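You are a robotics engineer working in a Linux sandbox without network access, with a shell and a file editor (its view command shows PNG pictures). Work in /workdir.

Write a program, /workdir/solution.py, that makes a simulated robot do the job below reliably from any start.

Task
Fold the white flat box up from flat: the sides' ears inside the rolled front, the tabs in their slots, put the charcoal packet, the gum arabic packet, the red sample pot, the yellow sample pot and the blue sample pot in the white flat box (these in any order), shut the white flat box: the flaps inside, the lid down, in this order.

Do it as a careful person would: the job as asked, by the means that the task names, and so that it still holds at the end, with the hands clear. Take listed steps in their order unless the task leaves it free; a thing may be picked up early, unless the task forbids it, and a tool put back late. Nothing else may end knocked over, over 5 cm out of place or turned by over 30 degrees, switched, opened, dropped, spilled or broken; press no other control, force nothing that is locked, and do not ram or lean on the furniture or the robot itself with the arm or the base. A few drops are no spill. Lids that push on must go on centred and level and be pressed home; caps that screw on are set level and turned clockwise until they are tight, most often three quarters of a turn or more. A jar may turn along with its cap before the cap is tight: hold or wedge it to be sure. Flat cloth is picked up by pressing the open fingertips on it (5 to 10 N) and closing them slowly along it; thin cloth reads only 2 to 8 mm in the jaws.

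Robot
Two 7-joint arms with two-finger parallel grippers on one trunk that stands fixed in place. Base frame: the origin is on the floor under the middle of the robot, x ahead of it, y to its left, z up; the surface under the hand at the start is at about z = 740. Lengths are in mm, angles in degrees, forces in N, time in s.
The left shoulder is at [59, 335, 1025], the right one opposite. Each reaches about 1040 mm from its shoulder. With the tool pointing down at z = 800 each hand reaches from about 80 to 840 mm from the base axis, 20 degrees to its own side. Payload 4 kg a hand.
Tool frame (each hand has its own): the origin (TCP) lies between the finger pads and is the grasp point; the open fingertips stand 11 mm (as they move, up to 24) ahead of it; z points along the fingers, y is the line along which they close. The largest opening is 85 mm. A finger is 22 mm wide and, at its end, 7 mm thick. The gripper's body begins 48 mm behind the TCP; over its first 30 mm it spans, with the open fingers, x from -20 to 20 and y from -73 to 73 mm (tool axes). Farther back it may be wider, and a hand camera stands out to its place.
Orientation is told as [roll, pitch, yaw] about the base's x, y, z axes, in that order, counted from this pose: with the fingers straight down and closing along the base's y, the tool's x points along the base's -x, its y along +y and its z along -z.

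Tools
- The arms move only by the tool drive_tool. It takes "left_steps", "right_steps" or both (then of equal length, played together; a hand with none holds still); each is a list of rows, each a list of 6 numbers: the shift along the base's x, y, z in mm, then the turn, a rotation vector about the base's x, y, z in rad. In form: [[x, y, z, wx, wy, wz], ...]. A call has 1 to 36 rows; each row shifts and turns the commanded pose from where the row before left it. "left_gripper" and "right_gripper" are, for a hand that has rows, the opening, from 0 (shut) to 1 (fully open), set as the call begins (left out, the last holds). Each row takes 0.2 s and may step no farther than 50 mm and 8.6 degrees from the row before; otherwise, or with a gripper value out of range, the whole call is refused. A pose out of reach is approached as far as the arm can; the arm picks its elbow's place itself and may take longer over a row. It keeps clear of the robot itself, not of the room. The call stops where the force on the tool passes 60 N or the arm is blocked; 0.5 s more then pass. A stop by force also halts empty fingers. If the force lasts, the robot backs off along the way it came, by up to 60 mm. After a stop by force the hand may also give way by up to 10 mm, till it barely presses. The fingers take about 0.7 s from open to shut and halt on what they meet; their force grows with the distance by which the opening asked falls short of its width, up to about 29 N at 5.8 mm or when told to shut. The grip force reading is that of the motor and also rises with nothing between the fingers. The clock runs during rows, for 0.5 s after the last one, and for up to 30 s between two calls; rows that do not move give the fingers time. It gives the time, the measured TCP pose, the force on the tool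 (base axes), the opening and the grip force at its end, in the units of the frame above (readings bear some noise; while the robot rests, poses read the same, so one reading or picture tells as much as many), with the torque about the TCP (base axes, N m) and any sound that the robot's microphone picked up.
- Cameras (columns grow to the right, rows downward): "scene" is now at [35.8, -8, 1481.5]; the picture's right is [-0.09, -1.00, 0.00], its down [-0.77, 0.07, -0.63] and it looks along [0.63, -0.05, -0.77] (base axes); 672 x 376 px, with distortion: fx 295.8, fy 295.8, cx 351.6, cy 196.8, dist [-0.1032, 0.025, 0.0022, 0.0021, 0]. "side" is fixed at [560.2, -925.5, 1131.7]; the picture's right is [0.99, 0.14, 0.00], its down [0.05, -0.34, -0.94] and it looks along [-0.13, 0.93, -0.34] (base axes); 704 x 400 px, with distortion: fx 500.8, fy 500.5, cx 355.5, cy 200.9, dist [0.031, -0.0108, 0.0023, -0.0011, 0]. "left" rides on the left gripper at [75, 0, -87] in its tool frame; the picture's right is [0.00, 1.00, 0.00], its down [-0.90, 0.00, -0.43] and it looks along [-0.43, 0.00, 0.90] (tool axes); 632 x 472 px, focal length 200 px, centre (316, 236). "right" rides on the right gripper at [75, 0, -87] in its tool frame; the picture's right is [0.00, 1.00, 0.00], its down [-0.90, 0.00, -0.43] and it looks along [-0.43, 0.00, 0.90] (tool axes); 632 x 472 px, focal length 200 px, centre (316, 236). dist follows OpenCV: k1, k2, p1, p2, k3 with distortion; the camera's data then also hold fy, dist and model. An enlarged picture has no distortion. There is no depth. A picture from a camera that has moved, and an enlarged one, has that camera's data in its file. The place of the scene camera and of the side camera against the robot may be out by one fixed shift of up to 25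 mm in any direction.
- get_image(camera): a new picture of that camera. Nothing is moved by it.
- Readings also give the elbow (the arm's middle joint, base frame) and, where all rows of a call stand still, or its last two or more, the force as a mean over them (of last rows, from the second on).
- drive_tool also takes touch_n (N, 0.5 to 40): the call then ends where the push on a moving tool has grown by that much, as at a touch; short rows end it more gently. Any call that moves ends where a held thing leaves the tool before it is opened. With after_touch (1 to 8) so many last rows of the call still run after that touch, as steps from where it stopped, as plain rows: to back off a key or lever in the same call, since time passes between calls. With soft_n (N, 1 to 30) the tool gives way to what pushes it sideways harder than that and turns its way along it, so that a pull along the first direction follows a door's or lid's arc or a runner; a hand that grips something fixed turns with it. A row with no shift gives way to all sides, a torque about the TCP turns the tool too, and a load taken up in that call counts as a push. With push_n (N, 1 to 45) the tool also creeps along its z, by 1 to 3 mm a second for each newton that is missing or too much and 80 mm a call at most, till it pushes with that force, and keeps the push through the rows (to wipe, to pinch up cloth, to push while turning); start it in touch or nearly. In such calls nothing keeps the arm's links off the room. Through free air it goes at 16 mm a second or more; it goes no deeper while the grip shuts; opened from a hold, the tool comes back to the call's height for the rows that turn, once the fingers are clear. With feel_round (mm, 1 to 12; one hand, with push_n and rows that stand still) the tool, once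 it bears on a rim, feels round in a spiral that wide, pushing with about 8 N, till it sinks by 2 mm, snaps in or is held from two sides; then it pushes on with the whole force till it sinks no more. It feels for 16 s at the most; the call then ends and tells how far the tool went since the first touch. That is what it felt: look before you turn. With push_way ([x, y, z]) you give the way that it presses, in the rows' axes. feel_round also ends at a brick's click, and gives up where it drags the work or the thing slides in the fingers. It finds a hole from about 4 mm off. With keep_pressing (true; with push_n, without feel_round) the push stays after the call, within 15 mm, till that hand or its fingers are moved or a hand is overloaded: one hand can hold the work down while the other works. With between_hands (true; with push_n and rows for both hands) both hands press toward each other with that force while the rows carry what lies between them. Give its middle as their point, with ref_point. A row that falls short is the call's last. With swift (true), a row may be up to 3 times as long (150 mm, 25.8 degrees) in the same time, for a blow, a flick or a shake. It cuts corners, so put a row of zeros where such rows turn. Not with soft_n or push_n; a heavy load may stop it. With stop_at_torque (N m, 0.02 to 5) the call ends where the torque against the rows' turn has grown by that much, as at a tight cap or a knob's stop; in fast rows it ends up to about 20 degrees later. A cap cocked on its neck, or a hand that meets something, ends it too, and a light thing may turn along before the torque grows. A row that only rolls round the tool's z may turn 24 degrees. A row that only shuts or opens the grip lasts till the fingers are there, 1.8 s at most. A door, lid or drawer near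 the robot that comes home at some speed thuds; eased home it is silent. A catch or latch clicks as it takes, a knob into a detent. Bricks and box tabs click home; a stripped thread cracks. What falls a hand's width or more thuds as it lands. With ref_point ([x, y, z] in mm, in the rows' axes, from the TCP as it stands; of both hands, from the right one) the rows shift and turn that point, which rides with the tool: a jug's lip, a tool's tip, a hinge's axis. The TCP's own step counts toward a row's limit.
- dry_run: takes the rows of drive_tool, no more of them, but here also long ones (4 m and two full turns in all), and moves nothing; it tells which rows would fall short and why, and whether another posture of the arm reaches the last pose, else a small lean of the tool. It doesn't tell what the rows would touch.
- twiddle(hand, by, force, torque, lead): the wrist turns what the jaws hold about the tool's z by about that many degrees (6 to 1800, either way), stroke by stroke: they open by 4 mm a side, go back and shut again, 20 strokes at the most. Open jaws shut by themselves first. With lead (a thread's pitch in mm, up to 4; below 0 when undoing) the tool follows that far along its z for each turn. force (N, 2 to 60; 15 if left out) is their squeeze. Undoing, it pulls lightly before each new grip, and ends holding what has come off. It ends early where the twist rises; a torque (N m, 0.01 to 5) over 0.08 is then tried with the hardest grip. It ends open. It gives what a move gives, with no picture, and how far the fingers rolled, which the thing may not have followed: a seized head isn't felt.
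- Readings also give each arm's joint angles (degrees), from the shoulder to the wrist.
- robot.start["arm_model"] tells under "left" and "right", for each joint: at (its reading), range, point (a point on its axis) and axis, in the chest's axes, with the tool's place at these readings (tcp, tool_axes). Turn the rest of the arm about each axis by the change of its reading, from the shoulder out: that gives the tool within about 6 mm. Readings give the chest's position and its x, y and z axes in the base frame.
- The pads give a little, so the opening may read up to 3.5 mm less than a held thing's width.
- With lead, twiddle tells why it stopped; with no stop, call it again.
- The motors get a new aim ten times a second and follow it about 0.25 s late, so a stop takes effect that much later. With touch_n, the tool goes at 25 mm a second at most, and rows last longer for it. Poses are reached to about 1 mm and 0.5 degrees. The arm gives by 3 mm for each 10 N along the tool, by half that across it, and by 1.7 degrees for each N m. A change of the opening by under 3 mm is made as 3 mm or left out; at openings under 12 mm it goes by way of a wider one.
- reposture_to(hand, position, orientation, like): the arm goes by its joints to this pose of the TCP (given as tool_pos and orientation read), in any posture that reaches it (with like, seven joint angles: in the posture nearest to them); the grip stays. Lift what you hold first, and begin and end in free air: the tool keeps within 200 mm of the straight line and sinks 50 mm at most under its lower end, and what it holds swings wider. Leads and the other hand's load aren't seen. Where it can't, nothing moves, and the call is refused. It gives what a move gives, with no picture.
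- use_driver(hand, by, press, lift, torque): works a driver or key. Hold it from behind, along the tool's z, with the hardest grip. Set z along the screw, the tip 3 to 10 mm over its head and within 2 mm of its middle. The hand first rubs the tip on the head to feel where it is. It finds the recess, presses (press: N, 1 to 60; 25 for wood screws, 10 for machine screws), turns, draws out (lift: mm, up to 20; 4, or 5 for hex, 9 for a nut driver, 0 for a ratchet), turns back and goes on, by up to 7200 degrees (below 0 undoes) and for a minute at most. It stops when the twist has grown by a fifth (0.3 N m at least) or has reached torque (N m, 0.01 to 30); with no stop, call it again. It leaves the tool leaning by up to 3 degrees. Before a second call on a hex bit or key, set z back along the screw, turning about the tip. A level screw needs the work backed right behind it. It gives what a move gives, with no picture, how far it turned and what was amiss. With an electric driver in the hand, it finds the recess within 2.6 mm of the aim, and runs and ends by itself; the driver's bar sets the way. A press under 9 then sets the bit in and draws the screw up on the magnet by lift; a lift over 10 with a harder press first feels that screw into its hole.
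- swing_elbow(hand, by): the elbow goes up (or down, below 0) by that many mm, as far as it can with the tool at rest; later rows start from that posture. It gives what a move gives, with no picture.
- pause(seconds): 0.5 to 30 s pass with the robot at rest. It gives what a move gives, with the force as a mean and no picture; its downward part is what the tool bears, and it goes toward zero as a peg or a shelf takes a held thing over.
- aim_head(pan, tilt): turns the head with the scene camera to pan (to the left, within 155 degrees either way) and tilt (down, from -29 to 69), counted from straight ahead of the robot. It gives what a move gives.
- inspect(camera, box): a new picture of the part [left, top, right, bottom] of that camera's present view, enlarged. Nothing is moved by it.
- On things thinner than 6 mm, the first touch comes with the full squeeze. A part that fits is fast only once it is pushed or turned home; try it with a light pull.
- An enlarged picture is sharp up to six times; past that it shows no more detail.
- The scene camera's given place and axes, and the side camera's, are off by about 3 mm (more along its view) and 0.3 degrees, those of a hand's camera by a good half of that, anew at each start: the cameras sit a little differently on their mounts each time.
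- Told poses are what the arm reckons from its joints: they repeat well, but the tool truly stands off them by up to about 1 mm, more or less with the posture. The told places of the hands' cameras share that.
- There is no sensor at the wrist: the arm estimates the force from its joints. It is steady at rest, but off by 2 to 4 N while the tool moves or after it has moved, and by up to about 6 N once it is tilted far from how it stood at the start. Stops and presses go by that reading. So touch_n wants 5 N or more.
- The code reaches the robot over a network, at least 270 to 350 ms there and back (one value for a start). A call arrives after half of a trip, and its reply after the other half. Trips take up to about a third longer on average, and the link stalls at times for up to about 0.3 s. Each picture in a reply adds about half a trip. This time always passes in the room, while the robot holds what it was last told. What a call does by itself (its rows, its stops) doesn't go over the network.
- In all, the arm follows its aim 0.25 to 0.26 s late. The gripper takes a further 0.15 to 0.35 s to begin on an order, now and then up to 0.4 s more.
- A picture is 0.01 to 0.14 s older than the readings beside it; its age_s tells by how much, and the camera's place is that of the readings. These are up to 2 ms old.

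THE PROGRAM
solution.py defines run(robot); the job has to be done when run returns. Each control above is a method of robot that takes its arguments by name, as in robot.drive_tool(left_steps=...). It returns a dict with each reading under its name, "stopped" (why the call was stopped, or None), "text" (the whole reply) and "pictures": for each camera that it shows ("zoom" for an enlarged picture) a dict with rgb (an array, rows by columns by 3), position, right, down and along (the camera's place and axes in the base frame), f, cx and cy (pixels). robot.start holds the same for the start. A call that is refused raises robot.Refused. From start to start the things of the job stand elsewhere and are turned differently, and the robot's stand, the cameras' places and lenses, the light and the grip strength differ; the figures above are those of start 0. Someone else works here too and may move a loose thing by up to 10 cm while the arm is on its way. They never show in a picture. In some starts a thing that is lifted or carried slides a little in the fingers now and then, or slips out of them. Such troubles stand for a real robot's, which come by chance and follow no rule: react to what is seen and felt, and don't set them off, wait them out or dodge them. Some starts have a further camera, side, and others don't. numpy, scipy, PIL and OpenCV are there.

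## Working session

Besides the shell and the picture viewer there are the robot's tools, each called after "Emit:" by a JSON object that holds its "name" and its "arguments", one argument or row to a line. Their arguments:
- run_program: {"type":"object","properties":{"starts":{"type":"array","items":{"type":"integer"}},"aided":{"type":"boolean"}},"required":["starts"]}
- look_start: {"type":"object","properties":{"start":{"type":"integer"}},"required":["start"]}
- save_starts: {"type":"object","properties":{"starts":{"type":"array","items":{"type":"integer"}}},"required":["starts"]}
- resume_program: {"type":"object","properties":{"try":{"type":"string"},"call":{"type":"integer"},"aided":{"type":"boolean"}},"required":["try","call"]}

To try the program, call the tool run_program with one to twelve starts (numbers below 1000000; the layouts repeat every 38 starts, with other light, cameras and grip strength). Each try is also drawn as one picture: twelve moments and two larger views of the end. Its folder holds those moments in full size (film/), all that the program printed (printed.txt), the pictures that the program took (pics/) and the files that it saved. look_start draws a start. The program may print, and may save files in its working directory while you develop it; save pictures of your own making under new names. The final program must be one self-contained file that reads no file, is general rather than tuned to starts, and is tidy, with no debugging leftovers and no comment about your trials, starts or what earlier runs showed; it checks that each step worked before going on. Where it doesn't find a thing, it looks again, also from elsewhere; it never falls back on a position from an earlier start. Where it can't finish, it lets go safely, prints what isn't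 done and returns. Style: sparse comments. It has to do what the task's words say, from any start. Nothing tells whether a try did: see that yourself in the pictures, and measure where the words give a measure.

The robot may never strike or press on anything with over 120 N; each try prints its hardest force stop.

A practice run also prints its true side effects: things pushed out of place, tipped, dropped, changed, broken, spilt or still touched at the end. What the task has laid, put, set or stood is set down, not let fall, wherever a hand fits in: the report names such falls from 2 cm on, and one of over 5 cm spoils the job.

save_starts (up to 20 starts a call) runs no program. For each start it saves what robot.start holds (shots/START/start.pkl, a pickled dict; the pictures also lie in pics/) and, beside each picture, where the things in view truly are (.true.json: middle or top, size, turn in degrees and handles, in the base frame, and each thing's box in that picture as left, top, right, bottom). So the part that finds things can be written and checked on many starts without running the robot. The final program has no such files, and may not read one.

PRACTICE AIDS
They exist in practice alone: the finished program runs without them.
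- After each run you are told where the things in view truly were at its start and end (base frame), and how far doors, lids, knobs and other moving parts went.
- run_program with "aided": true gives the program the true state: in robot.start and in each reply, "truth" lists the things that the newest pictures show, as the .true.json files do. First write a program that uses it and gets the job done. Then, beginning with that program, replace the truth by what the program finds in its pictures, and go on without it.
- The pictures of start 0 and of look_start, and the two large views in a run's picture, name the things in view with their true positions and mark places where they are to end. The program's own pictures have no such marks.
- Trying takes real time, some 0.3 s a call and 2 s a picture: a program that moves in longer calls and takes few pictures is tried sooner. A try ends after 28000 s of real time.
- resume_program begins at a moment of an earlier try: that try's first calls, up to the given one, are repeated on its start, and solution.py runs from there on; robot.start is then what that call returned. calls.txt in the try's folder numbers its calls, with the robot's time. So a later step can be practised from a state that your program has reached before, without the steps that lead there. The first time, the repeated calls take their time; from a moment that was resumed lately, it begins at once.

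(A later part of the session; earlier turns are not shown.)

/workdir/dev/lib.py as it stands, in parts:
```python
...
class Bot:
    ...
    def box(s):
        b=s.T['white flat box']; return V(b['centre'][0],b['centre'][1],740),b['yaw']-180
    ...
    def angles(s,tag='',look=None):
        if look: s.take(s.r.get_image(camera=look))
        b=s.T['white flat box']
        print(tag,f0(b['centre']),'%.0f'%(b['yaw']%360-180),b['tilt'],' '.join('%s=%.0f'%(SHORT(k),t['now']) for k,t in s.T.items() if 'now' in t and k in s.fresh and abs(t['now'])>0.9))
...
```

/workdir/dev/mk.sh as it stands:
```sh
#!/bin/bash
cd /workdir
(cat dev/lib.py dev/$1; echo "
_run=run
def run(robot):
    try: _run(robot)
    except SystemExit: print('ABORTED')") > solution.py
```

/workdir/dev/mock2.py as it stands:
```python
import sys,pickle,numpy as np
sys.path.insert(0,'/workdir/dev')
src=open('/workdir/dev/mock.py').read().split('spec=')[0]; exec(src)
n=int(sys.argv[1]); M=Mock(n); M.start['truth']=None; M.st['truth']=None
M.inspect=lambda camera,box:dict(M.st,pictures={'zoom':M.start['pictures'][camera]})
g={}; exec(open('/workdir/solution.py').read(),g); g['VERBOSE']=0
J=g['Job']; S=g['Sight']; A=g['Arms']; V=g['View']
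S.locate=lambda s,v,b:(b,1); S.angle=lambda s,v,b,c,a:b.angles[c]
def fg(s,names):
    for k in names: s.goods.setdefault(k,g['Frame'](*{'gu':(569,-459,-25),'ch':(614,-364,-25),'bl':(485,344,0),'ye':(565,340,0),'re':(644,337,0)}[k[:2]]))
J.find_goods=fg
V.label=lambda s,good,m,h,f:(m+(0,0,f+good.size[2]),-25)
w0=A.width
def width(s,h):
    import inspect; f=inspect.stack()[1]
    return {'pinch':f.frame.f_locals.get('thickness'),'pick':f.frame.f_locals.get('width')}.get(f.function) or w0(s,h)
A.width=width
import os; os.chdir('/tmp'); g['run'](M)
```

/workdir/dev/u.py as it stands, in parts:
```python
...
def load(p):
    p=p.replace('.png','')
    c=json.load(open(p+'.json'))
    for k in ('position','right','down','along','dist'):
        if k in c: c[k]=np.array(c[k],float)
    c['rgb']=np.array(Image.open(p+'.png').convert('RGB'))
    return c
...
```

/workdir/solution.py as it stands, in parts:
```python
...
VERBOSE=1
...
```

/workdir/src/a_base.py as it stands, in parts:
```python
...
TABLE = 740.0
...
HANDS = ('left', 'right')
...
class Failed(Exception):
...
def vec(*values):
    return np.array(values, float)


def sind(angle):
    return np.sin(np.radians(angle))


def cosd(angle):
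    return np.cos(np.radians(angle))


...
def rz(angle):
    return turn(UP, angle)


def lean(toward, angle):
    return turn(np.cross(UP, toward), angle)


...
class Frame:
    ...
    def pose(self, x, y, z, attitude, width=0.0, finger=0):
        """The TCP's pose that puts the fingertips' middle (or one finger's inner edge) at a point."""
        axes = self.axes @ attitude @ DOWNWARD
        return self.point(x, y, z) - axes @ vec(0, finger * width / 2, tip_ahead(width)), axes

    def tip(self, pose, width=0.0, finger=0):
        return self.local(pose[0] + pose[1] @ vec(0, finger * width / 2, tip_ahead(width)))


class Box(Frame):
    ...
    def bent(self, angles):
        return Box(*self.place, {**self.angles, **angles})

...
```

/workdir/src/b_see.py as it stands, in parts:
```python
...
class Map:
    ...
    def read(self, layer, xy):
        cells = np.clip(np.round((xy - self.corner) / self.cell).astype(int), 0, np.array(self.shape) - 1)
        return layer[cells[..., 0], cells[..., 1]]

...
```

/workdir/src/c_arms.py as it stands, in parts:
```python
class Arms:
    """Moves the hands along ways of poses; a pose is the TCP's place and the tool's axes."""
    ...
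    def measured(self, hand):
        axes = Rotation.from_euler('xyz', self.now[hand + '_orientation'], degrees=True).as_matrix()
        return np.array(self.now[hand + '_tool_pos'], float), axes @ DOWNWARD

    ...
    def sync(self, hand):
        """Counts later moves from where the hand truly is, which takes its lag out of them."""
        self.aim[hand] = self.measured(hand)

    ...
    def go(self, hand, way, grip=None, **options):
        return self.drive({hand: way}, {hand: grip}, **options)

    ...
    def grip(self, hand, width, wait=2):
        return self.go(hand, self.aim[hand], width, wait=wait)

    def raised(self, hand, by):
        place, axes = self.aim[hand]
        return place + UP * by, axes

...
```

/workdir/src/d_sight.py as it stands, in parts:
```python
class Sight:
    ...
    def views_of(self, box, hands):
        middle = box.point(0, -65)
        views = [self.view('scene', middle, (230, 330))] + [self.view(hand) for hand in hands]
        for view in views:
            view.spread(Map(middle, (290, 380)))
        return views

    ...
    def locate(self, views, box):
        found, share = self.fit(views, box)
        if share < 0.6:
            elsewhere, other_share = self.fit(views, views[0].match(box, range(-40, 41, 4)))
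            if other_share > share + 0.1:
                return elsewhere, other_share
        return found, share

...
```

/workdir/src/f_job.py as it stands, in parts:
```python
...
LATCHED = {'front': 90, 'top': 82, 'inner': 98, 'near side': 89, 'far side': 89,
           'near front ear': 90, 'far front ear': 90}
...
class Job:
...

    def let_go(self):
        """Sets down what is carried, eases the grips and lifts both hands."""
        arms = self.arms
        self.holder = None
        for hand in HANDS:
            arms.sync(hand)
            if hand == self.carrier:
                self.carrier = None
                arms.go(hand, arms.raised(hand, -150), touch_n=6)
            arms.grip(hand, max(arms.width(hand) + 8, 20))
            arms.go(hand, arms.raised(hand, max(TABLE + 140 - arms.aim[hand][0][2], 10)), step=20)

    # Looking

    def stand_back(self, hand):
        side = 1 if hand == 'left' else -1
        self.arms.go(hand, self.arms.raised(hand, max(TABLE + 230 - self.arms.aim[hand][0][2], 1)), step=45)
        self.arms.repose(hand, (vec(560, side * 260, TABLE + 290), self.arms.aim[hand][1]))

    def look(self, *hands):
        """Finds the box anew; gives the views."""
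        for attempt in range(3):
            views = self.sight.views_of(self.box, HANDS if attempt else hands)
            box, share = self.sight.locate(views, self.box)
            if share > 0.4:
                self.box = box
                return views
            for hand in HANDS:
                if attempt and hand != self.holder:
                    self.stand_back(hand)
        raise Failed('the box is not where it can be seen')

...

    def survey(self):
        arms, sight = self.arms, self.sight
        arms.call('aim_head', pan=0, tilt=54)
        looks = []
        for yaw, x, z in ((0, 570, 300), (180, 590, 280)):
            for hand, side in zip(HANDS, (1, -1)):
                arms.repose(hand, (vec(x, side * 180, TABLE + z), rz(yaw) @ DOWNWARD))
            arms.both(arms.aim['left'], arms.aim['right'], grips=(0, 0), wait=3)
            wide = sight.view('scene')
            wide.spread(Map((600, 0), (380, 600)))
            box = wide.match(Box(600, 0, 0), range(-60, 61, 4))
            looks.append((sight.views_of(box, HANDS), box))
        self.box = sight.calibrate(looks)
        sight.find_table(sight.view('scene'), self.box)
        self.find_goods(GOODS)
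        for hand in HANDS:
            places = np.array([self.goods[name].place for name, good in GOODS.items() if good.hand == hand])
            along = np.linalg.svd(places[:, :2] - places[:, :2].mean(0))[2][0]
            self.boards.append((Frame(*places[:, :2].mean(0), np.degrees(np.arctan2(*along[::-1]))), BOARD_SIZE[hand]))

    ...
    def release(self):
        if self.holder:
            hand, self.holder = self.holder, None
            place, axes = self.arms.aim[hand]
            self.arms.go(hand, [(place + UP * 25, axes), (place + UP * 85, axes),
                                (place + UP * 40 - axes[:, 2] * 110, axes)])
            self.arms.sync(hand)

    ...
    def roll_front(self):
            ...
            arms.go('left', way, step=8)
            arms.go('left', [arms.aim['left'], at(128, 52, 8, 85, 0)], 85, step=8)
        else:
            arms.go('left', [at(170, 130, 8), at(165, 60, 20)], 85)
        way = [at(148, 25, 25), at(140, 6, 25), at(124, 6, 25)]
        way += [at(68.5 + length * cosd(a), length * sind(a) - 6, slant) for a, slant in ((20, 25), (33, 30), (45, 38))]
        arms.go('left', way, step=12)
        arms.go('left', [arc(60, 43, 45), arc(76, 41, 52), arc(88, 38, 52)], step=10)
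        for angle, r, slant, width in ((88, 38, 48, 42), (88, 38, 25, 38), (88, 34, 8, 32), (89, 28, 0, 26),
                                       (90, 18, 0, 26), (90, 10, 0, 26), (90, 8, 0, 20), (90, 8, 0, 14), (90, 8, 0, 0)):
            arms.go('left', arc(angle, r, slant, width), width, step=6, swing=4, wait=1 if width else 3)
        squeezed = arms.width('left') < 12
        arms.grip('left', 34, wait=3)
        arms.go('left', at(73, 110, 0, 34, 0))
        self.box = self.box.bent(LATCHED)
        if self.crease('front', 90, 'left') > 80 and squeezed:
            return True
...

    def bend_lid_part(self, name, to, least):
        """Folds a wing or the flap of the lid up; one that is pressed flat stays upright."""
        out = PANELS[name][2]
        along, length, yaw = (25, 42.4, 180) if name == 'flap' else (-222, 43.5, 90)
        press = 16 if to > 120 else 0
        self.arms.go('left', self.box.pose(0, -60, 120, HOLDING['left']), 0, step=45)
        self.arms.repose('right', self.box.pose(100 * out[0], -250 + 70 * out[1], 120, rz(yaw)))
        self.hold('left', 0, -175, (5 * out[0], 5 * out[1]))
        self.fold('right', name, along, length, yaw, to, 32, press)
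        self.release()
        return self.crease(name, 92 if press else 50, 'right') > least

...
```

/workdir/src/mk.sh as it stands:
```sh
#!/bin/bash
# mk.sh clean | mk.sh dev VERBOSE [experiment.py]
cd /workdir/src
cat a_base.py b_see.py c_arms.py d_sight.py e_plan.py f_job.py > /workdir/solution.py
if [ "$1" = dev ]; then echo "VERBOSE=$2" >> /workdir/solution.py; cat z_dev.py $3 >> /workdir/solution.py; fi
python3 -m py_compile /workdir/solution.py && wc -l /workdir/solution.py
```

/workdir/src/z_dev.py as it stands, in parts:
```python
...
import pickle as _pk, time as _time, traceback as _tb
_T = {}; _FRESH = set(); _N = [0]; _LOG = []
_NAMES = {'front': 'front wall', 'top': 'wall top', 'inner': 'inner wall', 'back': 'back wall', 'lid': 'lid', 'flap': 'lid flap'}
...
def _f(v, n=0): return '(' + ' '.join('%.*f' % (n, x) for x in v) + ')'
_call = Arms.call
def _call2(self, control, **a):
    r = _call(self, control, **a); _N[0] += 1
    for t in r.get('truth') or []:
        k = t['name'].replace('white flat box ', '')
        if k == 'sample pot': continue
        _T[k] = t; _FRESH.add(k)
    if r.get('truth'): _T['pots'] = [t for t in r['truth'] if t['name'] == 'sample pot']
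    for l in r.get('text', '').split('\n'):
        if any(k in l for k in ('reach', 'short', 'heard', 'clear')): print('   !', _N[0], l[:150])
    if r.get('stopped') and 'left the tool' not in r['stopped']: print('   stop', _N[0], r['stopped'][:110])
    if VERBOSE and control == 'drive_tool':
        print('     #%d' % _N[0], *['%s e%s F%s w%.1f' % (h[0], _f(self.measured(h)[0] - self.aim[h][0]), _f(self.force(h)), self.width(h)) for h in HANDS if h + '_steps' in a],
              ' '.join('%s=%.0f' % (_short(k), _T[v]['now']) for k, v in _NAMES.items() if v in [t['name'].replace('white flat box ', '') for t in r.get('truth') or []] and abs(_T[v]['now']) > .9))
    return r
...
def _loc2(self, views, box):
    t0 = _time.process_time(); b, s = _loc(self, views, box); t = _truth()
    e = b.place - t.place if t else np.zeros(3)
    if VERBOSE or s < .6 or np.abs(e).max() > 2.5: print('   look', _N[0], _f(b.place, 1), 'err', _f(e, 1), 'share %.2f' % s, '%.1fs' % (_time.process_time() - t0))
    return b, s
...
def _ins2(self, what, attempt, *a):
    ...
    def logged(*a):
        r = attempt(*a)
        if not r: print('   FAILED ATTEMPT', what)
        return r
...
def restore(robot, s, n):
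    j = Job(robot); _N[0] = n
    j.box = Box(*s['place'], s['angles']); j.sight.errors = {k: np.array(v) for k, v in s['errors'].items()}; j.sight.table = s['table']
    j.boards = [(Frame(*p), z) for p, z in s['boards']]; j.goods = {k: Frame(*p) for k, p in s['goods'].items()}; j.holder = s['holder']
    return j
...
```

```bash
cd /workdir; cat > dev/ex.sh <<'EOF'
#!/bin/bash
# ex.sh RUN STATECALL STARTCALL VERBOSE < body   (body: lines of experiment(robot) with j defined)
cd /workdir
python3 - "$@" > /tmp/exp_head.py <<'PY'
import pickle,sys
L,S=pickle.load(open(f'runs/{sys.argv[1]}/log.pkl','rb'))
print('_S =',repr(S[int(sys.argv[2])][1]))
print('def experiment(robot):\n    j = restore(robot,_S,%s); arms = j.arms'%sys.argv[3])
PY
cat /tmp/exp_head.py > /tmp/exp.py; sed 's/^/    /' >> /tmp/exp.py
src/mk.sh dev $4 /tmp/exp.py
EOF
chmod +x dev/ex.sh
dev/ex.sh 044_start30 109 119 1 <<'EOF'
out=vec(0,1,0)
def at(y, z, slant, width=85, finger=-1):
    return j.box.pose(0, y, z, lean(out, slant) @ rz(180), width, finger)
def arc(angle, r, slant, width=85):
    return at(76.5 + r * cosd(angle) - sind(angle), 1.4 + r * sind(angle) - 1.4 * cosd(angle), slant, width)
for angle, r, slant, width in ((89, 28, 0, 31),(90, 16, 0, 31), (90, 4, 0, 31), (90,4,0,26),(90,4,0,22),(90, 4, 0, 18), (90, 4, 0, 12), (90, 4, 0, 0)):
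    arms.go('left', arc(angle, r, slant, width), width, step=6, swing=4, wait=3)
    print(r,width,_f(j.box.tip(arms.measured('left'),arms.width('left'),-1),1), arms.now['left_finger_force'])
arms.grip('left', 34, wait=3)
arms.go('left', at(73, 110, 0, 34, 0))
EOF
grep -n "roll the front" -A46 runs/044_start36/printed.txt | cut -c1-120 | sed -n 12,48p
```

```text
1395 /workdir/solution.py
101-     #111 l e(1 2 7) F(-2 4 11) w26.0 front=91 top=99 inner=34 Ns=92 Nfe=93 Nbe=-28 Fs=92 Ffe=93
102-     #112 l e(2 2 7) F(1 -0 -1) w26.0 front=90 top=99 inner=48 Ns=92 Nfe=92 Nbe=-28 Fs=92 Ffe=92
103-     #113 l e(2 2 5) F(2 4 8) w26.0 front=90 top=99 inner=49 Ns=92 Nfe=92 Nbe=-28 Fs=92 Ffe=92
104-     #114 l e(3 2 5) F(2 4 8) w26.0 front=90 top=99 inner=55 Ns=92 Nfe=91 Nbe=-28 Fs=92 Ffe=92
105-     #115 l e(3 0 5) F(2 2 8) w24.4 front=90 top=98 inner=60 Ns=91 Nfe=90 Nbe=-28 Fs=91 Ffe=90
106-     #116 l e(3 -1 5) F(0 0 9) w22.0 front=89 top=93 inner=68 Ns=90 Nfe=90 Nbe=-28 Fs=90 Ffe=90
107-     #117 l e(2 -7 6) F(1 -6 8) w20.4 front=89 top=87 inner=77 Ns=89 Nfe=90 Nbe=-28 Fs=90 Ffe=90
108-     #118 l e(2 -6 6) F(1 -0 1) w34.4 front=89 top=74 inner=97 Ns=89 Nfe=90 Nbe=-28 Fs=89 Ffe=90
109-     #119 l e(-0 0 -0) F(2 -0 -1) w34.4 front=89 top=74 inner=97 Ns=89 Nfe=90 Nbe=-28 Fs=89 Fbe=-32
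110-   look 121 (547.9 44.7 -4.7) err (0.9 -0.3 0.3) share 0.56 0.2s
111-   front 88 (true 89)
112:   FAILED ATTEMPT roll the front and click its tabs home
113-     #122 l e(-1 0 1) F(2 1 2) w85.3 front=89 top=74 inner=96 Ns=89 Nfe=90 Nbe=-28 Fs=89 Ffe=90
114-     #123 l e(-0 -0 0) F(1 0 2) w85.3 front=89 top=75 inner=96 Ns=89 Nfe=90 Nbe=-28 Fs=89 Ffe=90
115-     #124 l e(-0 1 0) F(4 4 2) w85.3 front=89 top=75 inner=96 Ns=89 Nfe=90 Nbe=-28 Fs=89 Ffe=90
116-     #125 l e(-0 1 0) F(3 3 1) w42.4 front=89 top=75 inner=96 Ns=88 Nfe=90 Nbe=-28 Fs=89 Ffe=90
117-     #126 l e(-1 1 0) F(2 4 -0) w37.9 front=89 top=75 inner=96 Ns=88 Nfe=90 Nbe=-28 Fs=88 Ffe=90
118-     #127 l e(-0 1 1) F(1 3 2) w32.3 front=89 top=75 inner=95 Ns=88 Nfe=90 Nbe=-28 Fs=88 Ffe=90
119-     #128 l e(-0 1 3) F(1 3 4) w26.5 front=91 top=73 inner=69 Ns=88 Nfe=93 Nbe=-28 Fs=88 Ffe=93
120-     #129 l e(1 2 3) F(1 4 5) w26.5 front=90 top=80 inner=70 Ns=88 Nfe=92 Nbe=-28 Fs=88 Ffe=92
121-     #130 l e(1 2 3) F(1 5 4) w26.5 front=90 top=84 inner=72 Ns=89 Nfe=92 Nbe=-28 Fs=89 Ffe=92
122-     #131 l e(-0 -1 1) F(2 -1 2) w28.4 front=88 top=82 inner=75 Ns=88 Nfe=90 Nbe=-28 Fs=88 Ffe=90
123-     #132 l e(-0 1 2) F(0 5 2) w17.2 front=89 top=76 inner=94 Ns=88 Nfe=90 Nbe=-28 Fs=88 Ffe=90
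124-     #133 l e(-1 -2 2) F(1 -1 5) w9.2 front=90 top=72 inner=109 Ns=88 Nfe=90 Nbe=-28 Fs=88 Ffe=90
125-   ! 134 heard: click, click
126-     #134 l e(-1 -2 2) F(0 1 1) w34.0 front=90 top=80 inner=99 Ns=89 Nfe=90 Nbe=-28 Fs=89 Ffe=90
127-     #135 l e(-0 -0 0) F(1 1 0) w34.0 front=90 top=80 inner=99 Ns=89 Nbe=-28 Fs=89 Ffe=90 Fbe=-32
128-   look 137 (547.5 45.1 -4.5) err (-0.5 0.1 -0.5) share 0.66 0.1s
129-   front 88 (true 90)
130-     #138 r e(-4 -3 -22) F(1 -0 1) w0.0 front=90 top=80 inner=99 Ns=89 Nfe=90 Nbe=-28 Fs=89 Ffe=90
131-[138 t265] shift the box (548 45 -5) front=90 top=80 inner=99 Ns=89 Nfe=90 Nbe=-28 Fs=89 Ffe=90 Fbe=-32 j7 (-32 51) 
132-[139 t276] turn the far back ear in (548 45 -5) front=90 top=80 inner=99 Ns=89 Nfe=90 Nbe=-28 Fs=89 Ffe=90 Fbe=-32 j
133-     #140 l e(-0 0 1) F(1 -0 -0) w40.0 front=90 top=80 inner=99 Ns=89 Nfe=90 Fs=89 Ffe=90
134-   look 141 (546.7 44.0 -4.5) err (-0.3 0.0 -0.5) share 0.63 0.1s
135-     #142 l e(-0 0 0) F(1 -0 1) w40.0 front=90 top=80 inner=99 Ns=89 Nfe=90 Fs=89 Ffe=90
136-     #143 l e(-0 0 1) F(1 -0 1) w9.7 front=90 top=81 inner=99 Ns=89 Nfe=90 Fs=89 Ffe=90
137-   look 144 (546.8 44.0 -4.5) err (-0.2 0.0 -0.5) share 0.62 0.1s
```

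Emit:
{"name": "resume_program", "arguments": {
  "try": "runs/044_start30",
  "call": 119,
  "aided": true
}}

```text
start 30: the program ran to its end; ended at 282 s after 12 calls; force stops 0; side effects: set box is still touched; picture: runs/045_start30/film.png
truly, at the start (base frame, mm): white flat box middle [666.0, 120.0, 741.0], turned 176.0 degrees; charcoal packet middle [677.0, -263.0, 757.0], turned -94.0 degrees; white flat box inside top [666.0, 118.0, 743.0], turned 176.0 degrees; gum arabic packet middle [572.0, -255.0, 758.0], turned -94.0 degrees; sample pot middle [710.0, 490.0, 763.0], turned -72.0 degrees; sample pot middle [634.0, 465.0, 763.0], turned -72.0 degrees; sample pot middle [558.0, 439.0, 763.0], turned -72.0 degrees; white flat box right lid wing middle [548.0, -75.0, 741.0], turned to 0.0 degrees (shut 90.0, open 0.0); white flat box right back ear middle [545.0, 27.0, 741.0], turned to 0.0 degrees (shut 90.0, open 0.0); white flat box right front ear middle [560.0, 230.0, 741.0], turned to -0.0 degrees (shut 90.0, open 0.0); jar board middle [634.0, 465.0, 744.0], turned -72.0 degrees; white flat box lid middle [652.0, -79.0, 741.0], turned to 0.0 degrees (shut 90.0, open 0.0); white flat box right side middle [552.0, 128.0, 741.0], turned to 0.0 degrees (shut 90.0, open 0.0); white flat box inner wall middle [678.0, 279.0, 741.0], turned to -0.0 degrees (shut 90.0, open 0.0); white flat box back wall middle [659.0, 18.0, 741.0], turned to -0.0 degrees (shut 90.0, open 0.0); white flat box lid flap middle [645.0, -171.0, 741.0], turned to 0.0 degrees (shut 90.0, open 0.0)
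truly, at the end (base frame, mm): white flat box middle [588.0, 151.0, 741.0], turned -178.0 degrees; charcoal packet middle [677.0, -263.0, 757.0], turned -94.0 degrees; white flat box inside top [588.0, 150.0, 743.0], turned -178.0 degrees; gum arabic packet middle [572.0, -255.0, 758.0], turned -94.0 degrees; sample pot middle [710.0, 490.0, 763.0], turned -72.0 degrees; sample pot middle [634.0, 465.0, 763.0], turned -72.0 degrees; sample pot middle [558.0, 439.0, 763.0], turned -72.0 degrees; white flat box back wall middle [592.0, 49.0, 741.0], turned to 0.3 degrees (shut 90.0, open 0.0); white flat box wall top middle [586.0, 225.0, 793.0], turned to 75.8 degrees (shut 90.0, open 0.0); white flat box right side middle [499.0, 148.0, 767.0], turned to 89.8 degrees (shut 90.0, open 0.0); white flat box left side middle [677.0, 154.0, 767.0], turned to 90.0 degrees (shut 90.0, open 0.0); white flat box inner wall middle [586.0, 217.0, 770.0], turned to 94.1 degrees (shut 90.0, open 0.0); white flat box front wall middle [585.0, 228.0, 767.0], turned to 88.9 degrees (shut 90.0, open 0.0); white flat box right back ear middle [488.0, 50.0, 767.0], turned to -32.0 degrees (shut 90.0, open 0.0); white flat box left back ear middle [697.0, 58.0, 767.0], turned to -34.3 degrees (shut 90.0, open 0.0); white flat box right front ear middle [526.0, 222.0, 767.0], turned to 89.6 degrees (shut 90.0, open 0.0)
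truly, parts that move: white flat box right lid wing turns from 90 (shut) to 0 (open) degrees: 0 at the start, 0 to 0 on the way, 0 at the end; white flat box right back ear turns from 90 (shut) to 0 (open) degrees: 0 at the start, -43.7 to 0.3 on the way, -32 at the end; white flat box right front ear turns from 90 (shut) to 0 (open) degrees: -0 at the start, -43.7 to 161.4 on the way, 89.6 at the end; white flat box lid turns from 90 (shut) to 0 (open) degrees: 0 at the start, -0.6 to 0 on the way, -0 at the end; white flat box right side turns from 90 (shut) to 0 (open) degrees: 0 at the start, 0 to 151.8 on the way, 89.8 at the end; white flat box inner wall turns from 90 (shut) to 0 (open) degrees: -0 at the start, -1.2 to 94.3 on the way, 94.1 at the end; white flat box back wall turns from 90 (shut) to 0 (open) degrees: -0 at the start, -0.6 to 0.5 on the way, 0.3 at the end; white flat box lid flap turns from 90 (shut) to 0 (open) degrees: 0 at the start, 0 to 0 on the way, 0 at the end
     #120 l e(0 -1 1) F(1 0 3) w40.8 front=91 top=98 inner=26 Ns=91 Nfe=93 Nbe=-32 Fs=91 Ffe=93
     #121 l e(1 1 1) F(2 0 4) w33.2 front=90 top=99 inner=32 Ns=91 Nfe=92 Nbe=-32 Fs=91 Ffe=92
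28 31 (0.6 78.0 31.1) 6.0
     #122 l e(1 3 3) F(-1 1 1) w30.5 front=90 top=99 inner=46 Ns=91 Nfe=91 Nbe=-32 Fs=91 Ffe=91
     #123 l e(1 3 3) F(0 5 6) w30.5 front=90 top=99 inner=47 Ns=91 Nfe=91 Nbe=-32 Fs=91 Ffe=91
16 31 (1.6 78.1 20.5) 5.0
     #124 l e(2 3 4) F(1 4 7) w30.0 front=90 top=99 inner=55 Ns=91 Nfe=90 Nbe=-32 Fs=91 Ffe=90
4 31 (2.4 78.1 9.4) 4.9
     #125 l e(2 2 3) F(2 2 5) w27.5 front=90 top=98 inner=58 Ns=91 Nfe=90 Nbe=-32 Fs=91 Ffe=90
4 26 (2.1 78.0 8.5) 4.2
     #126 l e(2 1 3) F(2 2 4) w25.9 front=89 top=97 inner=62 Ns=91 Nfe=90 Nbe=-32 Fs=91 Ffe=90
4 22 (2.2 78.2 8.4) 12.0
     #127 l e(2 -0 3) F(1 2 4) w24.8 front=89 top=94 inner=66 Ns=91 Nfe=90 Nbe=-32 Fs=91 Ffe=90
4 18 (2.2 78.5 8.3) 19.0
     #128 l e(2 -2 3) F(2 -1 6) w22.7 front=89 top=88 inner=75 Ns=90 Nfe=90 Nbe=-32 Fs=90 Ffe=90
4 12 (2.1 78.5 8.3) 19.3
     #129 l e(2 -6 3) F(2 -6 6) w19.7 front=89 top=80 inner=87 Ns=90 Nfe=90 Nbe=-32 Fs=90 Ffe=90
4 0 (2.3 78.7 8.5) 16.9
     #130 l e(2 -6 3) F(-2 0 1) w34.0 front=89 top=76 inner=94 Ns=90 Nfe=90 Nbe=-32 Fs=90 Ffe=90
     #131 l e(-1 0 0) F(0 1 1) w34.0 front=89 top=76 inner=94 Ns=90 Nfe=90 Nbe=-32 Fs=90 Fbe=-34
```

```bash
cd /workdir; dev/ex.sh 044_start30 109 124 1 <<'EOF'
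out=vec(0,1,0)
def at(y, z, slant, width=85, finger=-1):
    return j.box.pose(0, y, z, lean(out, slant) @ rz(180), width, finger)
def show(*a): print(*a,_f(j.box.tip(arms.measured('left'),arms.width('left'),-1),1), arms.now['left_finger_force'], _f(arms.now['left_moment'],2))
show('start')
arms.go('left', at(78,9,0,24), 0, wait=2); show('shut')
for z,w in ((13,22),(16,18),(16,14),(13,10),(11,10)):
    arms.go('left', at(78,z,0,w), 0, wait=2); show(z,w)
arms.grip('left', 34, wait=3)
arms.go('left', at(73, 110, 0, 34, 0))
EOF
```

```text
1395 /workdir/solution.py
```

Emit:
{"name": "resume_program", "arguments": {
  "try": "runs/045_start30",
  "call": 5,
  "aided": true
}}

```text
start 30: the program ran to its end; ended at 35 s after 8 calls; force stops 0; side effects: none; picture: runs/046_start30/film.png
truly, at the start (base frame, mm): white flat box middle [666.0, 120.0, 741.0], turned 176.0 degrees; charcoal packet middle [677.0, -263.0, 757.0], turned -94.0 degrees; white flat box inside top [666.0, 118.0, 743.0], turned 176.0 degrees; gum arabic packet middle [572.0, -255.0, 758.0], turned -94.0 degrees; sample pot middle [710.0, 490.0, 763.0], turned -72.0 degrees; sample pot middle [634.0, 465.0, 763.0], turned -72.0 degrees; sample pot middle [558.0, 439.0, 763.0], turned -72.0 degrees; white flat box right lid wing middle [548.0, -75.0, 741.0], turned to 0.0 degrees (shut 90.0, open 0.0); white flat box right back ear middle [545.0, 27.0, 741.0], turned to 0.0 degrees (shut 90.0, open 0.0); white flat box right front ear middle [560.0, 230.0, 741.0], turned to -0.0 degrees (shut 90.0, open 0.0); jar board middle [634.0, 465.0, 744.0], turned -72.0 degrees; white flat box lid middle [652.0, -79.0, 741.0], turned to 0.0 degrees (shut 90.0, open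 0.0); white flat box right side middle [552.0, 128.0, 741.0], turned to 0.0 degrees (shut 90.0, open 0.0); white flat box inner wall middle [678.0, 279.0, 741.0], turned to -0.0 degrees (shut 90.0, open 0.0); white flat box back wall middle [659.0, 18.0, 741.0], turned to -0.0 degrees (shut 90.0, open 0.0); white flat box lid flap middle [645.0, -171.0, 741.0], turned to 0.0 degrees (shut 90.0, open 0.0)
truly, at the end (base frame, mm): white flat box middle [666.0, 120.0, 741.0], turned 176.0 degrees; charcoal packet middle [677.0, -263.0, 757.0], turned -94.0 degrees; white flat box inside top [666.0, 118.0, 743.0], turned 176.0 degrees; gum arabic packet middle [572.0, -255.0, 758.0], turned -94.0 degrees; sample pot middle [710.0, 490.0, 763.0], turned -72.0 degrees; sample pot middle [634.0, 465.0, 763.0], turned -72.0 degrees; sample pot middle [558.0, 439.0, 763.0], turned -72.0 degrees; white flat box right front ear middle [560.0, 230.0, 741.0], turned to -0.0 degrees (shut 90.0, open 0.0); white flat box right side middle [552.0, 128.0, 741.0], turned to 0.0 degrees (shut 90.0, open 0.0); white flat box front wall middle [674.0, 222.0, 741.0], turned to -0.0 degrees (shut 90.0, open 0.0); white flat box wall top middle [676.0, 251.0, 741.0], turned to -0.0 degrees (shut 90.0, open 0.0); white flat box inner wall middle [678.0, 279.0, 741.0], turned to -0.0 degrees (shut 90.0, open 0.0); white flat box right back ear middle [545.0, 27.0, 741.0], turned to 0.0 degrees (shut 90.0, open 0.0); white flat box back wall middle [659.0, 18.0, 741.0], turned to -0.0 degrees (shut 90.0, open 0.0); white flat box left front ear middle [788.0, 214.0, 741.0], turned to -0.0 degrees (shut 90.0, open 0.0); white flat box left side middle [781.0, 112.0, 741.0], turned to 0.0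 degrees (shut 90.0, open 0.0)
truly, parts that move: white flat box right lid wing turns from 90 (shut) to 0 (open) degrees: 0 at the start, 0 to 0 on the way, 0 at the end; white flat box right back ear turns from 90 (shut) to 0 (open) degrees: 0 at the start, 0 to 0 on the way, 0 at the end; white flat box right front ear turns from 90 (shut) to 0 (open) degrees: -0 at the start, -0 to -0 on the way, -0 at the end; white flat box lid turns from 90 (shut) to 0 (open) degrees: 0 at the start, 0 to 0 on the way, 0 at the end; white flat box right side turns from 90 (shut) to 0 (open) degrees: 0 at the start, 0 to 0 on the way, 0 at the end; white flat box inner wall turns from 90 (shut) to 0 (open) degrees: -0 at the start, -0 to -0 on the way, -0 at the end; white flat box back wall turns from 90 (shut) to 0 (open) degrees: -0 at the start, -0 to -0 on the way, -0 at the end; white flat box lid flap turns from 90 (shut) to 0 (open) degrees: 0 at the start, 0 to 0 on the way, 0 at the end
start (-16.7 29.7 276.0) 17.2 (0.04 0.06 -0.15)
   ! 125 left hand out of reach, approached as far as the arm can: row 9 (row 9: joint 6, 7 at its end (1 is at the shoulder); short by 11.0 mm and 7.0 degrees
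     #125 l e(-11 -25 176) F(0 -0 3) w0.0 
shut (-11.9 41.2 184.9) 17.0 (0.06 0.11 -0.07)
   ! 126 left hand out of reach, approached as far as the arm can: row 1 (row 1: joint 6, 7 at its end (1 is at the shoulder); short by 11.0 mm and 8.0 degrees
     #126 l e(-12 -25 171) F(1 0 2) w0.0 
13 22 (-13.1 42.3 184.3) 17.5 (0.00 0.21 -0.14)
   ! 127 left hand out of reach, approached as far as the arm can: row 1 (row 1: joint 6, 7 at its end (1 is at the shoulder); short by 11.0 mm and 8.0 degrees
     #127 l e(-12 -27 168) F(2 0 0) w0.0 
16 18 (-13.2 42.2 184.2) 17.5 (0.02 0.22 0.00)
   ! 128 left hand out of reach, approached as far as the arm can: row 1 (row 1: joint 6, 7 at its end (1 is at the shoulder); short by 11.0 mm and 8.0 degrees
     #128 l e(-14 -28 167) F(2 0 1) w0.0 
16 14 (-14.9 43.2 182.8) 17.3 (-0.18 0.24 0.05)
   ! 129 left hand out of reach, approached as far as the arm can: row 1 (row 1: joint 6, 7 at its end (1 is at the shoulder); short by 11.0 mm and 8.0 degrees
     #129 l e(-15 -30 169) F(0 1 1) w0.0 
13 10 (-15.8 43.2 181.8) 17.5 (-0.02 0.06 -0.04)
   ! 130 left hand out of reach, approached as far as the arm can: row 1 (row 1: joint 6, 7 at its end (1 is at the shoulder); short by 11.0 mm and 8.0 degrees
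     #130 l e(-16 -29 171) F(-1 0 1) w0.0 
11 10 (-17.0 44.2 181.8) 17.6 (0.01 -0.21 -0.11)
     #131 l e(0 -0 0) F(-1 0 1) w34.0 
   ! 132 left hand out of reach, approached as far as the arm can: row 1 (row 1: joint 6, 7 at its end (1 is at the shoulder); short by 5.0 mm and 8.0 degrees)
     #132 l e(-16 -29 72) F(0 0 1) w34.0
```

Emit:
{"name": "resume_program", "arguments": {
  "try": "runs/045_start30",
  "call": 124,
  "aided": true
}}

```text
start 30: the program ran to its end; ended at 282 s after 8 calls; force stops 0; side effects: set box is still touched; picture: runs/047_start30/film.png
truly, at the start (base frame, mm): white flat box middle [666.0, 120.0, 741.0], turned 176.0 degrees; charcoal packet middle [677.0, -263.0, 757.0], turned -94.0 degrees; white flat box inside top [666.0, 118.0, 743.0], turned 176.0 degrees; gum arabic packet middle [572.0, -255.0, 758.0], turned -94.0 degrees; sample pot middle [710.0, 490.0, 763.0], turned -72.0 degrees; sample pot middle [634.0, 465.0, 763.0], turned -72.0 degrees; sample pot middle [558.0, 439.0, 763.0], turned -72.0 degrees; white flat box right lid wing middle [548.0, -75.0, 741.0], turned to 0.0 degrees (shut 90.0, open 0.0); white flat box right back ear middle [545.0, 27.0, 741.0], turned to 0.0 degrees (shut 90.0, open 0.0); white flat box right front ear middle [560.0, 230.0, 741.0], turned to -0.0 degrees (shut 90.0, open 0.0); jar board middle [634.0, 465.0, 744.0], turned -72.0 degrees; white flat box lid middle [652.0, -79.0, 741.0], turned to 0.0 degrees (shut 90.0, open 0.0); white flat box right side middle [552.0, 128.0, 741.0], turned to 0.0 degrees (shut 90.0, open 0.0); white flat box inner wall middle [678.0, 279.0, 741.0], turned to -0.0 degrees (shut 90.0, open 0.0); white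 flat box back wall middle [659.0, 18.0, 741.0], turned to -0.0 degrees (shut 90.0, open 0.0); white flat box lid flap middle [645.0, -171.0, 741.0], turned to 0.0 degrees (shut 90.0, open 0.0)
truly, at the end (base frame, mm): white flat box middle [587.0, 151.0, 741.0], turned -177.0 degrees; charcoal packet middle [677.0, -263.0, 757.0], turned -94.0 degrees; white flat box inside top [588.0, 149.0, 743.0], turned -177.0 degrees; gum arabic packet middle [572.0, -255.0, 758.0], turned -94.0 degrees; sample pot middle [710.0, 490.0, 763.0], turned -72.0 degrees; sample pot middle [634.0, 465.0, 763.0], turned -72.0 degrees; sample pot middle [558.0, 439.0, 763.0], turned -72.0 degrees; white flat box back wall middle [592.0, 49.0, 742.0], turned to 0.5 degrees (shut 90.0, open 0.0); white flat box wall top middle [584.0, 224.0, 793.0], turned to 80.4 degrees (shut 90.0, open 0.0); white flat box right side middle [498.0, 147.0, 767.0], turned to 88.7 degrees (shut 90.0, open 0.0); white flat box inner wall middle [584.0, 220.0, 768.0], turned to 98.6 degrees (shut 90.0, open 0.0); white flat box front wall middle [584.0, 227.0, 767.0], turned to 89.5 degrees (shut 90.0, open 0.0); white flat box left side middle [677.0, 155.0, 767.0], turned to 88.7 degrees (shut 90.0, open 0.0); white flat box right back ear middle [487.0, 49.0, 767.0], turned to -32.0 degrees (shut 90.0, open 0.0); white flat box left back ear middle [697.0, 59.0, 766.0], turned to -34.3 degrees (shut 90.0, open 0.0); white flat box right front ear middle [524.0, 221.0, 768.0], turned to 89.6 degrees (shut 90.0, open 0.0)
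truly, parts that move: white flat box right lid wing turns from 90 (shut) to 0 (open) degrees: 0 at the start, 0 to 0 on the way, 0 at the end; white flat box right back ear turns from 90 (shut) to 0 (open) degrees: 0 at the start, -32 to 0 on the way, -32 at the end; white flat box right front ear turns from 90 (shut) to 0 (open) degrees: -0 at the start, -0 to 89.6 on the way, 89.6 at the end; white flat box lid turns from 90 (shut) to 0 (open) degrees: 0 at the start, 0 to 0 on the way, 0 at the end; white flat box right side turns from 90 (shut) to 0 (open) degrees: 0 at the start, 0 to 91.2 on the way, 88.7 at the end; white flat box inner wall turns from 90 (shut) to 0 (open) degrees: -0 at the start, -0 to 108.8 on the way, 98.6 at the end; white flat box back wall turns from 90 (shut) to 0 (open) degrees: -0 at the start, -0 to 0.5 on the way, 0.5 at the end; white flat box lid flap turns from 90 (shut) to 0 (open) degrees: 0 at the start, 0 to 0 on the way, 0 at the end
start (2.5 78.1 9.4) 4.9 (0.12 0.06 -0.02)
     #125 l e(2 0 -0) F(3 5 5) w25.1 front=89 top=96 inner=64 Ns=90 Nbe=-32 Fs=90 Ffe=90 Fbe=-34
shut (2.0 78.6 8.6) 23.1 (-0.22 -0.58 0.11)
     #126 l e(2 0 -4) F(6 5 -2) w22.4 front=89 top=88 inner=76 Ns=89 Nbe=-32 Fs=89 Ffe=90 Fbe=-34
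13 22 (1.8 78.3 8.5) 22.4 (-0.40 -0.48 0.12)
     #127 l e(1 2 -6) F(8 6 -5) w15.7 front=89 top=73 inner=99 Ns=88 Nbe=-32 Fs=88 Ffe=90 Fbe=-34
16 18 (1.3 78.3 9.4) 23.4 (-0.18 -0.12 0.10)
     #128 l e(0 2 -7) F(7 4 -6) w9.2 front=90 top=71 inner=109 Ns=88 Nbe=-32 Fs=88 Ffe=90 Fbe=-34
16 14 (0.4 77.7 9.2) 23.0 (0.28 -0.37 0.13)
     #129 l e(0 0 -4) F(4 4 -2) w9.7 front=90 top=72 inner=108 Ns=88 Nbe=-32 Fs=88 Ffe=90 Fbe=-34
13 10 (0.2 78.1 9.1) 22.4 (0.11 -0.31 0.14)
     #130 l e(0 0 -2) F(3 4 4) w9.7 front=90 top=72 inner=108 Ns=88 Nbe=-32 Fs=88 Ffe=90 Fbe=-34
11 10 (0.2 78.1 9.1) 22.8 (0.10 0.18 0.03)
     #131 l e(0 0 -2) F(1 1 0) w34.3 front=90 top=80 inner=99 Ns=89 Nbe=-32 Fs=89 Ffe=90 Fbe=-34
   ! 132 heard: click, click
     #132 l e(-3 -3 -4) F(1 -1 -1) w34.3 front=90 top=80 inner=99 Ns=89 Nbe=-32 Fs=89 Ffe=90 Fbe=-34
```

```bash
cd /workdir; tail -8 runs/044_start30/printed.txt | cut -c1-200; sed -n 135,146p runs/044_start30/calls.txt; ls runs/044_start30; ls -la runs/044_start30/pics | head -8; du -sh runs/044_start36; df -h /workdir | tail -1; grep -h "heard" runs/044*/printed.txt | sort | uniq -c | sort -rn | head -20
```

```text
   look 139 (588.3 151.6 2.0) err (0.3 0.6 0.0) share 0.33 0.3s
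     #140 l e(-0 -1 -0) F(0 1 0) w34.0 front=52 inner=35 Ns=81 Nfe=87 Nbe=-32 Fs=82 Ffe=86 Fbe=-34
Stopped: the box is not where it can be seen. Not done: fold the box, pack the box, shut the box
     #142 l e(-0 -0 -0) F(2 1 -1) w42.1 front=52 inner=35 Ns=81 Nfe=87 Nbe=-32 Fs=82 Ffe=86 Fbe=-34
     #143 l e(-1 -1 0) F(0 -2 0) w42.1 front=52 inner=35 Ns=81 Nfe=87 Nbe=-32 Fs=82 Ffe=86 Fbe=-34
     #144 r e(0 2 -3) F(-1 3 30) w26.5 front=52 inner=35 Ns=81 Nfe=87 Nbe=-32 Fs=82 Ffe=86 Fbe=-34
     #145 r e(-6 -5 -78) F(-2 0 0) w18.9 front=51 inner=35 Ns=81 Nfe=87 Nbe=-32 Fs=82 Ffe=86 Fbe=-34
     #146 r e(-1 -0 -0) F(0 0 0) w18.9 top=61 inner=35 Ns=81 Nfe=87 Nbe=-32 Fs=82 Ffe=86 Fbe=-34
135 282.2 s drive_tool
136 283.6 s reposture_to
137 283.9 s inspect
138 284.6 s get_image
139 285.1 s get_image
140 286.9 s drive_tool
141 288.1 s reposture_to
142 289.9 s drive_tool
143 291.0 s drive_tool
144 297.3 s drive_tool
145 298.9 s drive_tool
146 300.7 s drive_tool
calls.txt
film
film.png
log.pkl
pics
printed.txt
solution.py
total 17836
drwxr-xr-x 2 agent agent   4096 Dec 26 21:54 .
drwxr-xr-x 4 agent agent   4096 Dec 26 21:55 ..
-rw-r--r-- 1 agent agent    190 Jan  1  1970 000_left.json
-rw-r--r-- 1 agent agent 465811 Jan  1  1970 000_left.png
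-rw-r--r-- 1 agent agent    194 Jan  1  1970 000_right.json
-rw-r--r-- 1 agent agent 389382 Jan  1  1970 000_right.png
-rw-r--r-- 1 agent agent    268 Jan  1  1970 000_scene.json
33M	runs/044_start36
/dev/vda        252G  2.0G   80G   3% /
      1    ! 144 heard: click, click
      1    ! 134 heard: click, click
```

```bash
cd /workdir; grep -v "#" runs/044_start25/printed.txt | cut -c1-110 | head -150 | grep -v look
```

```text
[19 t39] raise the near side (557 -57 -26)  j7 (-25 15) elb (311 320 1362) (287 -533 1315)
   pry off -3.1 tries 1
   near side 84 (true 83)
[37 t72] shift the box (559 -57 -26) Ns=83 Nfe=-36 Nbe=-36 j7 (-123 2) elb (342 236 1323) (373 -403 1297)
[47 t88] raise the far side (514 -41 -2) Ns=84 Nfe=-36 Nbe=-36 j7 (-148 26) elb (302 208 1347) (213 -601 1309)
   pry off -4.6 tries 1
   far side 82 (true 82)
[65 t121] turn the far front ear in (512 -39 -0) Ns=83 Nfe=-36 Nbe=-36 Fs=82 Ffe=-34 Fbe=-34 j7 (-128 35) elb 
   far front ear 88 (true 88)
[72 t133] turn the near front ear in (513 -38 0) Ns=83 Nfe=-36 Nbe=-36 Fs=82 Ffe=88 Fbe=-34 j7 (-128 35) elb (
   near front ear 86 (true 85)
[79 t146] bend the top of the front (513 -37 0) Ns=84 Nfe=85 Nbe=-36 Fs=82 Ffe=88 Fbe=-34 j7 (-141 35) elb (29
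   pry off 0.6 tries 1
   top 64 (true 62)
[109 t201] roll the front and click its tabs home (512 -38 0) front=1 top=62 inner=1 Ns=84 Nfe=82 Nbe=-36 Fs=8
   front 88 (true 89)
   FAILED ATTEMPT roll the front and click its tabs home
   ! 144 heard: click, click
   front 89 (true 90)
[150 t275] shift the box (512 -37 0) front=90 top=82 inner=98 Ns=89 Nfe=90 Nbe=-36 Fs=89 Ffe=90 Fbe=-33 j7 (-4
[151 t284] turn the far back ear in (512 -37 0) front=90 top=82 inner=98 Ns=89 Nfe=90 Nbe=-36 Fs=89 Ffe=90 Fbe
   far back ear 87 (true 86)
[163 t300] turn the near back ear in (511 -39 0) front=90 top=82 inner=98 Ns=89 Nfe=90 Nbe=-36 Fs=89 Ffe=90 Fb
   near back ear 86 (true 88)
[173 t318] shift the box (510 -39 1) front=90 top=82 inner=97 Ns=90 Nfe=90 Nbe=88 Fs=89 Ffe=90 Fbe=86 j7 (-46 
[173 t318] fold the lid's far wing up (510 -39 1) front=90 top=82 inner=97 Ns=90 Nfe=90 Nbe=88 Fs=89 Ffe=90 Fb
   pry off -3.4 tries 1
   far wing 92 (true 92)
[193 t352] shift the box (512 -37 0) front=90 top=82 inner=97 Ns=90 Nfe=90 Nbe=87 Fs=89 Fw=92 Ffe=90 Fbe=86 j7
[193 t352] fold the lid's near wing up (512 -37 0) front=90 top=82 inner=97 Ns=90 Nfe=90 Nbe=87 Fs=89 Fw=92 Ff
   pry off -2.5 tries 1
   near wing 51 (true 50)
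[213 t384] shift the box (507 -35 0) front=90 top=82 inner=97 Ns=90 Nw=50 Nfe=90 Nbe=87 Fs=89 Fw=92 Ffe=90 Fbe
[213 t384] fold the lid's flap up (507 -35 0) front=90 top=82 inner=97 Ns=90 Nw=50 Nfe=90 Nbe=87 Fs=89 Fw=92 F
   pry off -1.3 tries 1
   flap 92 (true 91)
[233 t422] shift the box (508 -37 0) front=90 top=82 inner=97 flap=91 Ns=90 Nw=50 Nfe=90 Nbe=87 Fs=89 Fw=92 Ff
[236 t426] put the gum arabic packet in the box (508 -37 0) front=90 top=82 inner=97 flap=91 Ns=90 Nw=50 Nfe=9
   sight gum arabic packet 8.0 (503.8 -469.3 98.0) err (-0.2 -0.3) yaw -82.0 foot 8.0
[249 t448] put the charcoal packet in the box (507 -36 0) front=90 top=83 inner=97 flap=91 Ns=90 Nw=50 Nfe=90 
   sight charcoal packet 8.0 (607.3 -454.4 98.4) err (-0.7 -0.4) yaw -82.0 foot 8.0
[263 t474] put the blue sample pot in the box (510 -35 0) front=90 top=83 inner=97 flap=91 Ns=90 Nw=50 Nfe=90 
   sight blue sample pot 8.0 (503.3 343.7 135.0) err (-0.7 0.7) yaw -133.0 foot 8.0
[276 t494] put the red sample pot in the box (509 -33 0) front=90 top=83 inner=97 flap=91 Ns=90 Nw=50 Nfe=90 N
   sight red sample pot 8.0 (621.1 235.6 90.0) err (-0.9 0.6) yaw -133.0 foot 8.0
[289 t515] put the yellow sample pot in the box (510 -32 0) front=90 top=83 inner=97 flap=91 Ns=90 Nw=50 Nfe=9
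   sight yellow sample pot 8.0 (562.3 289.8 90.0) err (-0.7 0.8) yaw -133.0 foot 8.0
[303 t541] shut (510 -33 0) front=90 top=83 inner=97 flap=91 Ns=90 Nw=50 Nfe=90 Nbe=87 Fs=89 Fw=92 Ffe=90 Fbe=
   lid 91 (true 92)
The box is folded, packed and shut.
```

```bash
cd /workdir; python3 - <<'EOF'
import re
p='src/f_job.py'; s=open(p).read()
old=s[s.index("    def let_go(self):"):s.index("    # Looking")]
new='''    def let_go(self):
        """Sets down what is carried, eases the grips and lifts both hands."""
        arms = self.arms
        for hand in HANDS:
            if hand == self.holder:
                continue
            arms.sync(hand)
            if hand == self.carrier:
                self.carrier = None
                arms.go(hand, arms.raised(hand, -150), touch_n=6)
            arms.grip(hand, max(arms.width(hand) + 8, 20))
            arms.go(hand, arms.raised(hand, max(TABLE + 140 - arms.aim[hand][0][2], 10)), step=20)
            arms.sync(hand)
        self.release()

'''
s=s.replace(old,new)
old=s[s.index("    def look(self, *hands):"):s.index("    def survey(self):")]
new='''    def look(self, *hands, crease=None, lowest=0):
        """Finds the box anew and, if one is named, the angle of a crease; gives the views."""
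        for attempt in range(3):
            views = self.sight.views_of(self.box, HANDS if attempt else hands)
            box, share = self.sight.locate(views, self.box)
            if crease:
                angle = self.sight.angle(views, box, crease, np.arange(lowest, 111, 4.0))
                if angle != box.angles.get(crease, 0.0):
                    box, share = self.sight.locate(views, box.bent({crease: angle}))
            if share > 0.38:
                self.box = box
                return views
            for hand in HANDS:
                if attempt and hand != self.holder:
                    self.stand_back(hand)
        raise Failed('the box is not where it can be seen')

    def has_moved(self):
        before = self.box
        self.look()
        return np.abs((self.box.place - before.place) * (1, 1, 2)).max() > 9

    def crease(self, name, expected, *hands, lowest=0):
        """Looks at a crease that has just been worked; gives its angle."""
        self.box = self.box.bent({name: expected})
        self.look(*hands, crease=name, lowest=lowest)
        return self.box.angles.get(name, 0.0)

'''
s=s.replace(old,new)
old=s[s.index("        for angle, r, slant, width in ((88, 38, 48, 42)"):s.index("    def bend_lid_part")]
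new='''        for angle, r, slant, width in ((88, 38, 48, 42), (88, 38, 25, 38), (88, 34, 8, 31), (89, 28, 0, 31),
                                       (90, 16, 0, 31), (90, 4, 0, 31)):
            arms.go('left', arc(angle, r, slant, width), width, step=6, swing=4, wait=1)
        # Drawing up while squeezing takes the tabs' load off the floor as they slide to their slots.
        for z in (9, 13, 16, 17, 18, 20, 20):
            arms.go('left', at(78, z, 0, max(min(arms.width('left') - 4, 24), 10)), 0, wait=2)
            squeezed = arms.width('left') < 11
            if squeezed:
                break
        arms.go('left', at(78, 10, 0, arms.width('left')))
        arms.grip('left', 34, wait=3)
        arms.go('left', at(73, 110, 0, 34, 0))
        self.box = self.box.bent(LATCHED if squeezed else {'top': 64, 'inner': 34})
        return self.crease('front', 90 if squeezed else 55, 'left') > 80 and squeezed

'''
s=s.replace(old,new)
open(p,'w').write(s)

p='src/z_dev.py'; s=open(p).read()
s=s.replace("_T = {}; _FRESH","""import builtins as _bi
_OUT = open('dev.txt', 'w')
def print(*a, **k):
    _bi.print(*a, file=_OUT); _OUT.flush()
    l = ' '.join(map(str, a))
    if VERBOSE > 1 or not l.startswith((' ', '[')) or any(w in l for w in ('FAILED', 'stop ', 'MOVED', 'SLID')): _bi.print(l)
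_T = {}; _FRESH""")
s=s.replace("    if r.get('truth'): _T['pots']","""    j = _JOB[0]
    if j and j.carrier and r.get('truth'):
        h = j.carrier; P, A = self.measured(h)
        c = [t for t in r['truth'] if t['name'] in ('sample pot', 'charcoal packet', 'gum arabic packet')]
        if c:
            t = min(c, key=lambda t: np.linalg.norm(P - t['centre'])); rel = (t['centre'] - P) @ A
            print('     held', _N[0], t['name'], _f(rel, 1), t.get('yaw'), 'w%.1f' % self.width(h))
    if r.get('truth'): _T['pots']""")
s=s.replace("_call = Arms.call","_JOB = [None]; _init = Job.__init__\ndef _init2(self, robot): _init(self, robot); _JOB[0] = self\nJob.__init__ = _init2\n_call = Arms.call")
s=s.replace("    if VERBOSE or s < .6","    if np.abs(b.place - box.place).max() > 15: print('   MOVED', _N[0], _f(b.place - box.place), 'err', _f(e, 1), 'share %.2f' % s)\n    if VERBOSE or s < .6")
s=s.replace("if not r: print('   FAILED ATTEMPT', what)","if not r: print('   FAILED ATTEMPT', _N[0], what)")
open(p,'w').write(s)
EOF
src/mk.sh dev 1; python3 dev/mock2.py 36 2>&1 | tail -5
```

```text
1407 /workdir/solution.py
The box is folded, packed and shut.
```

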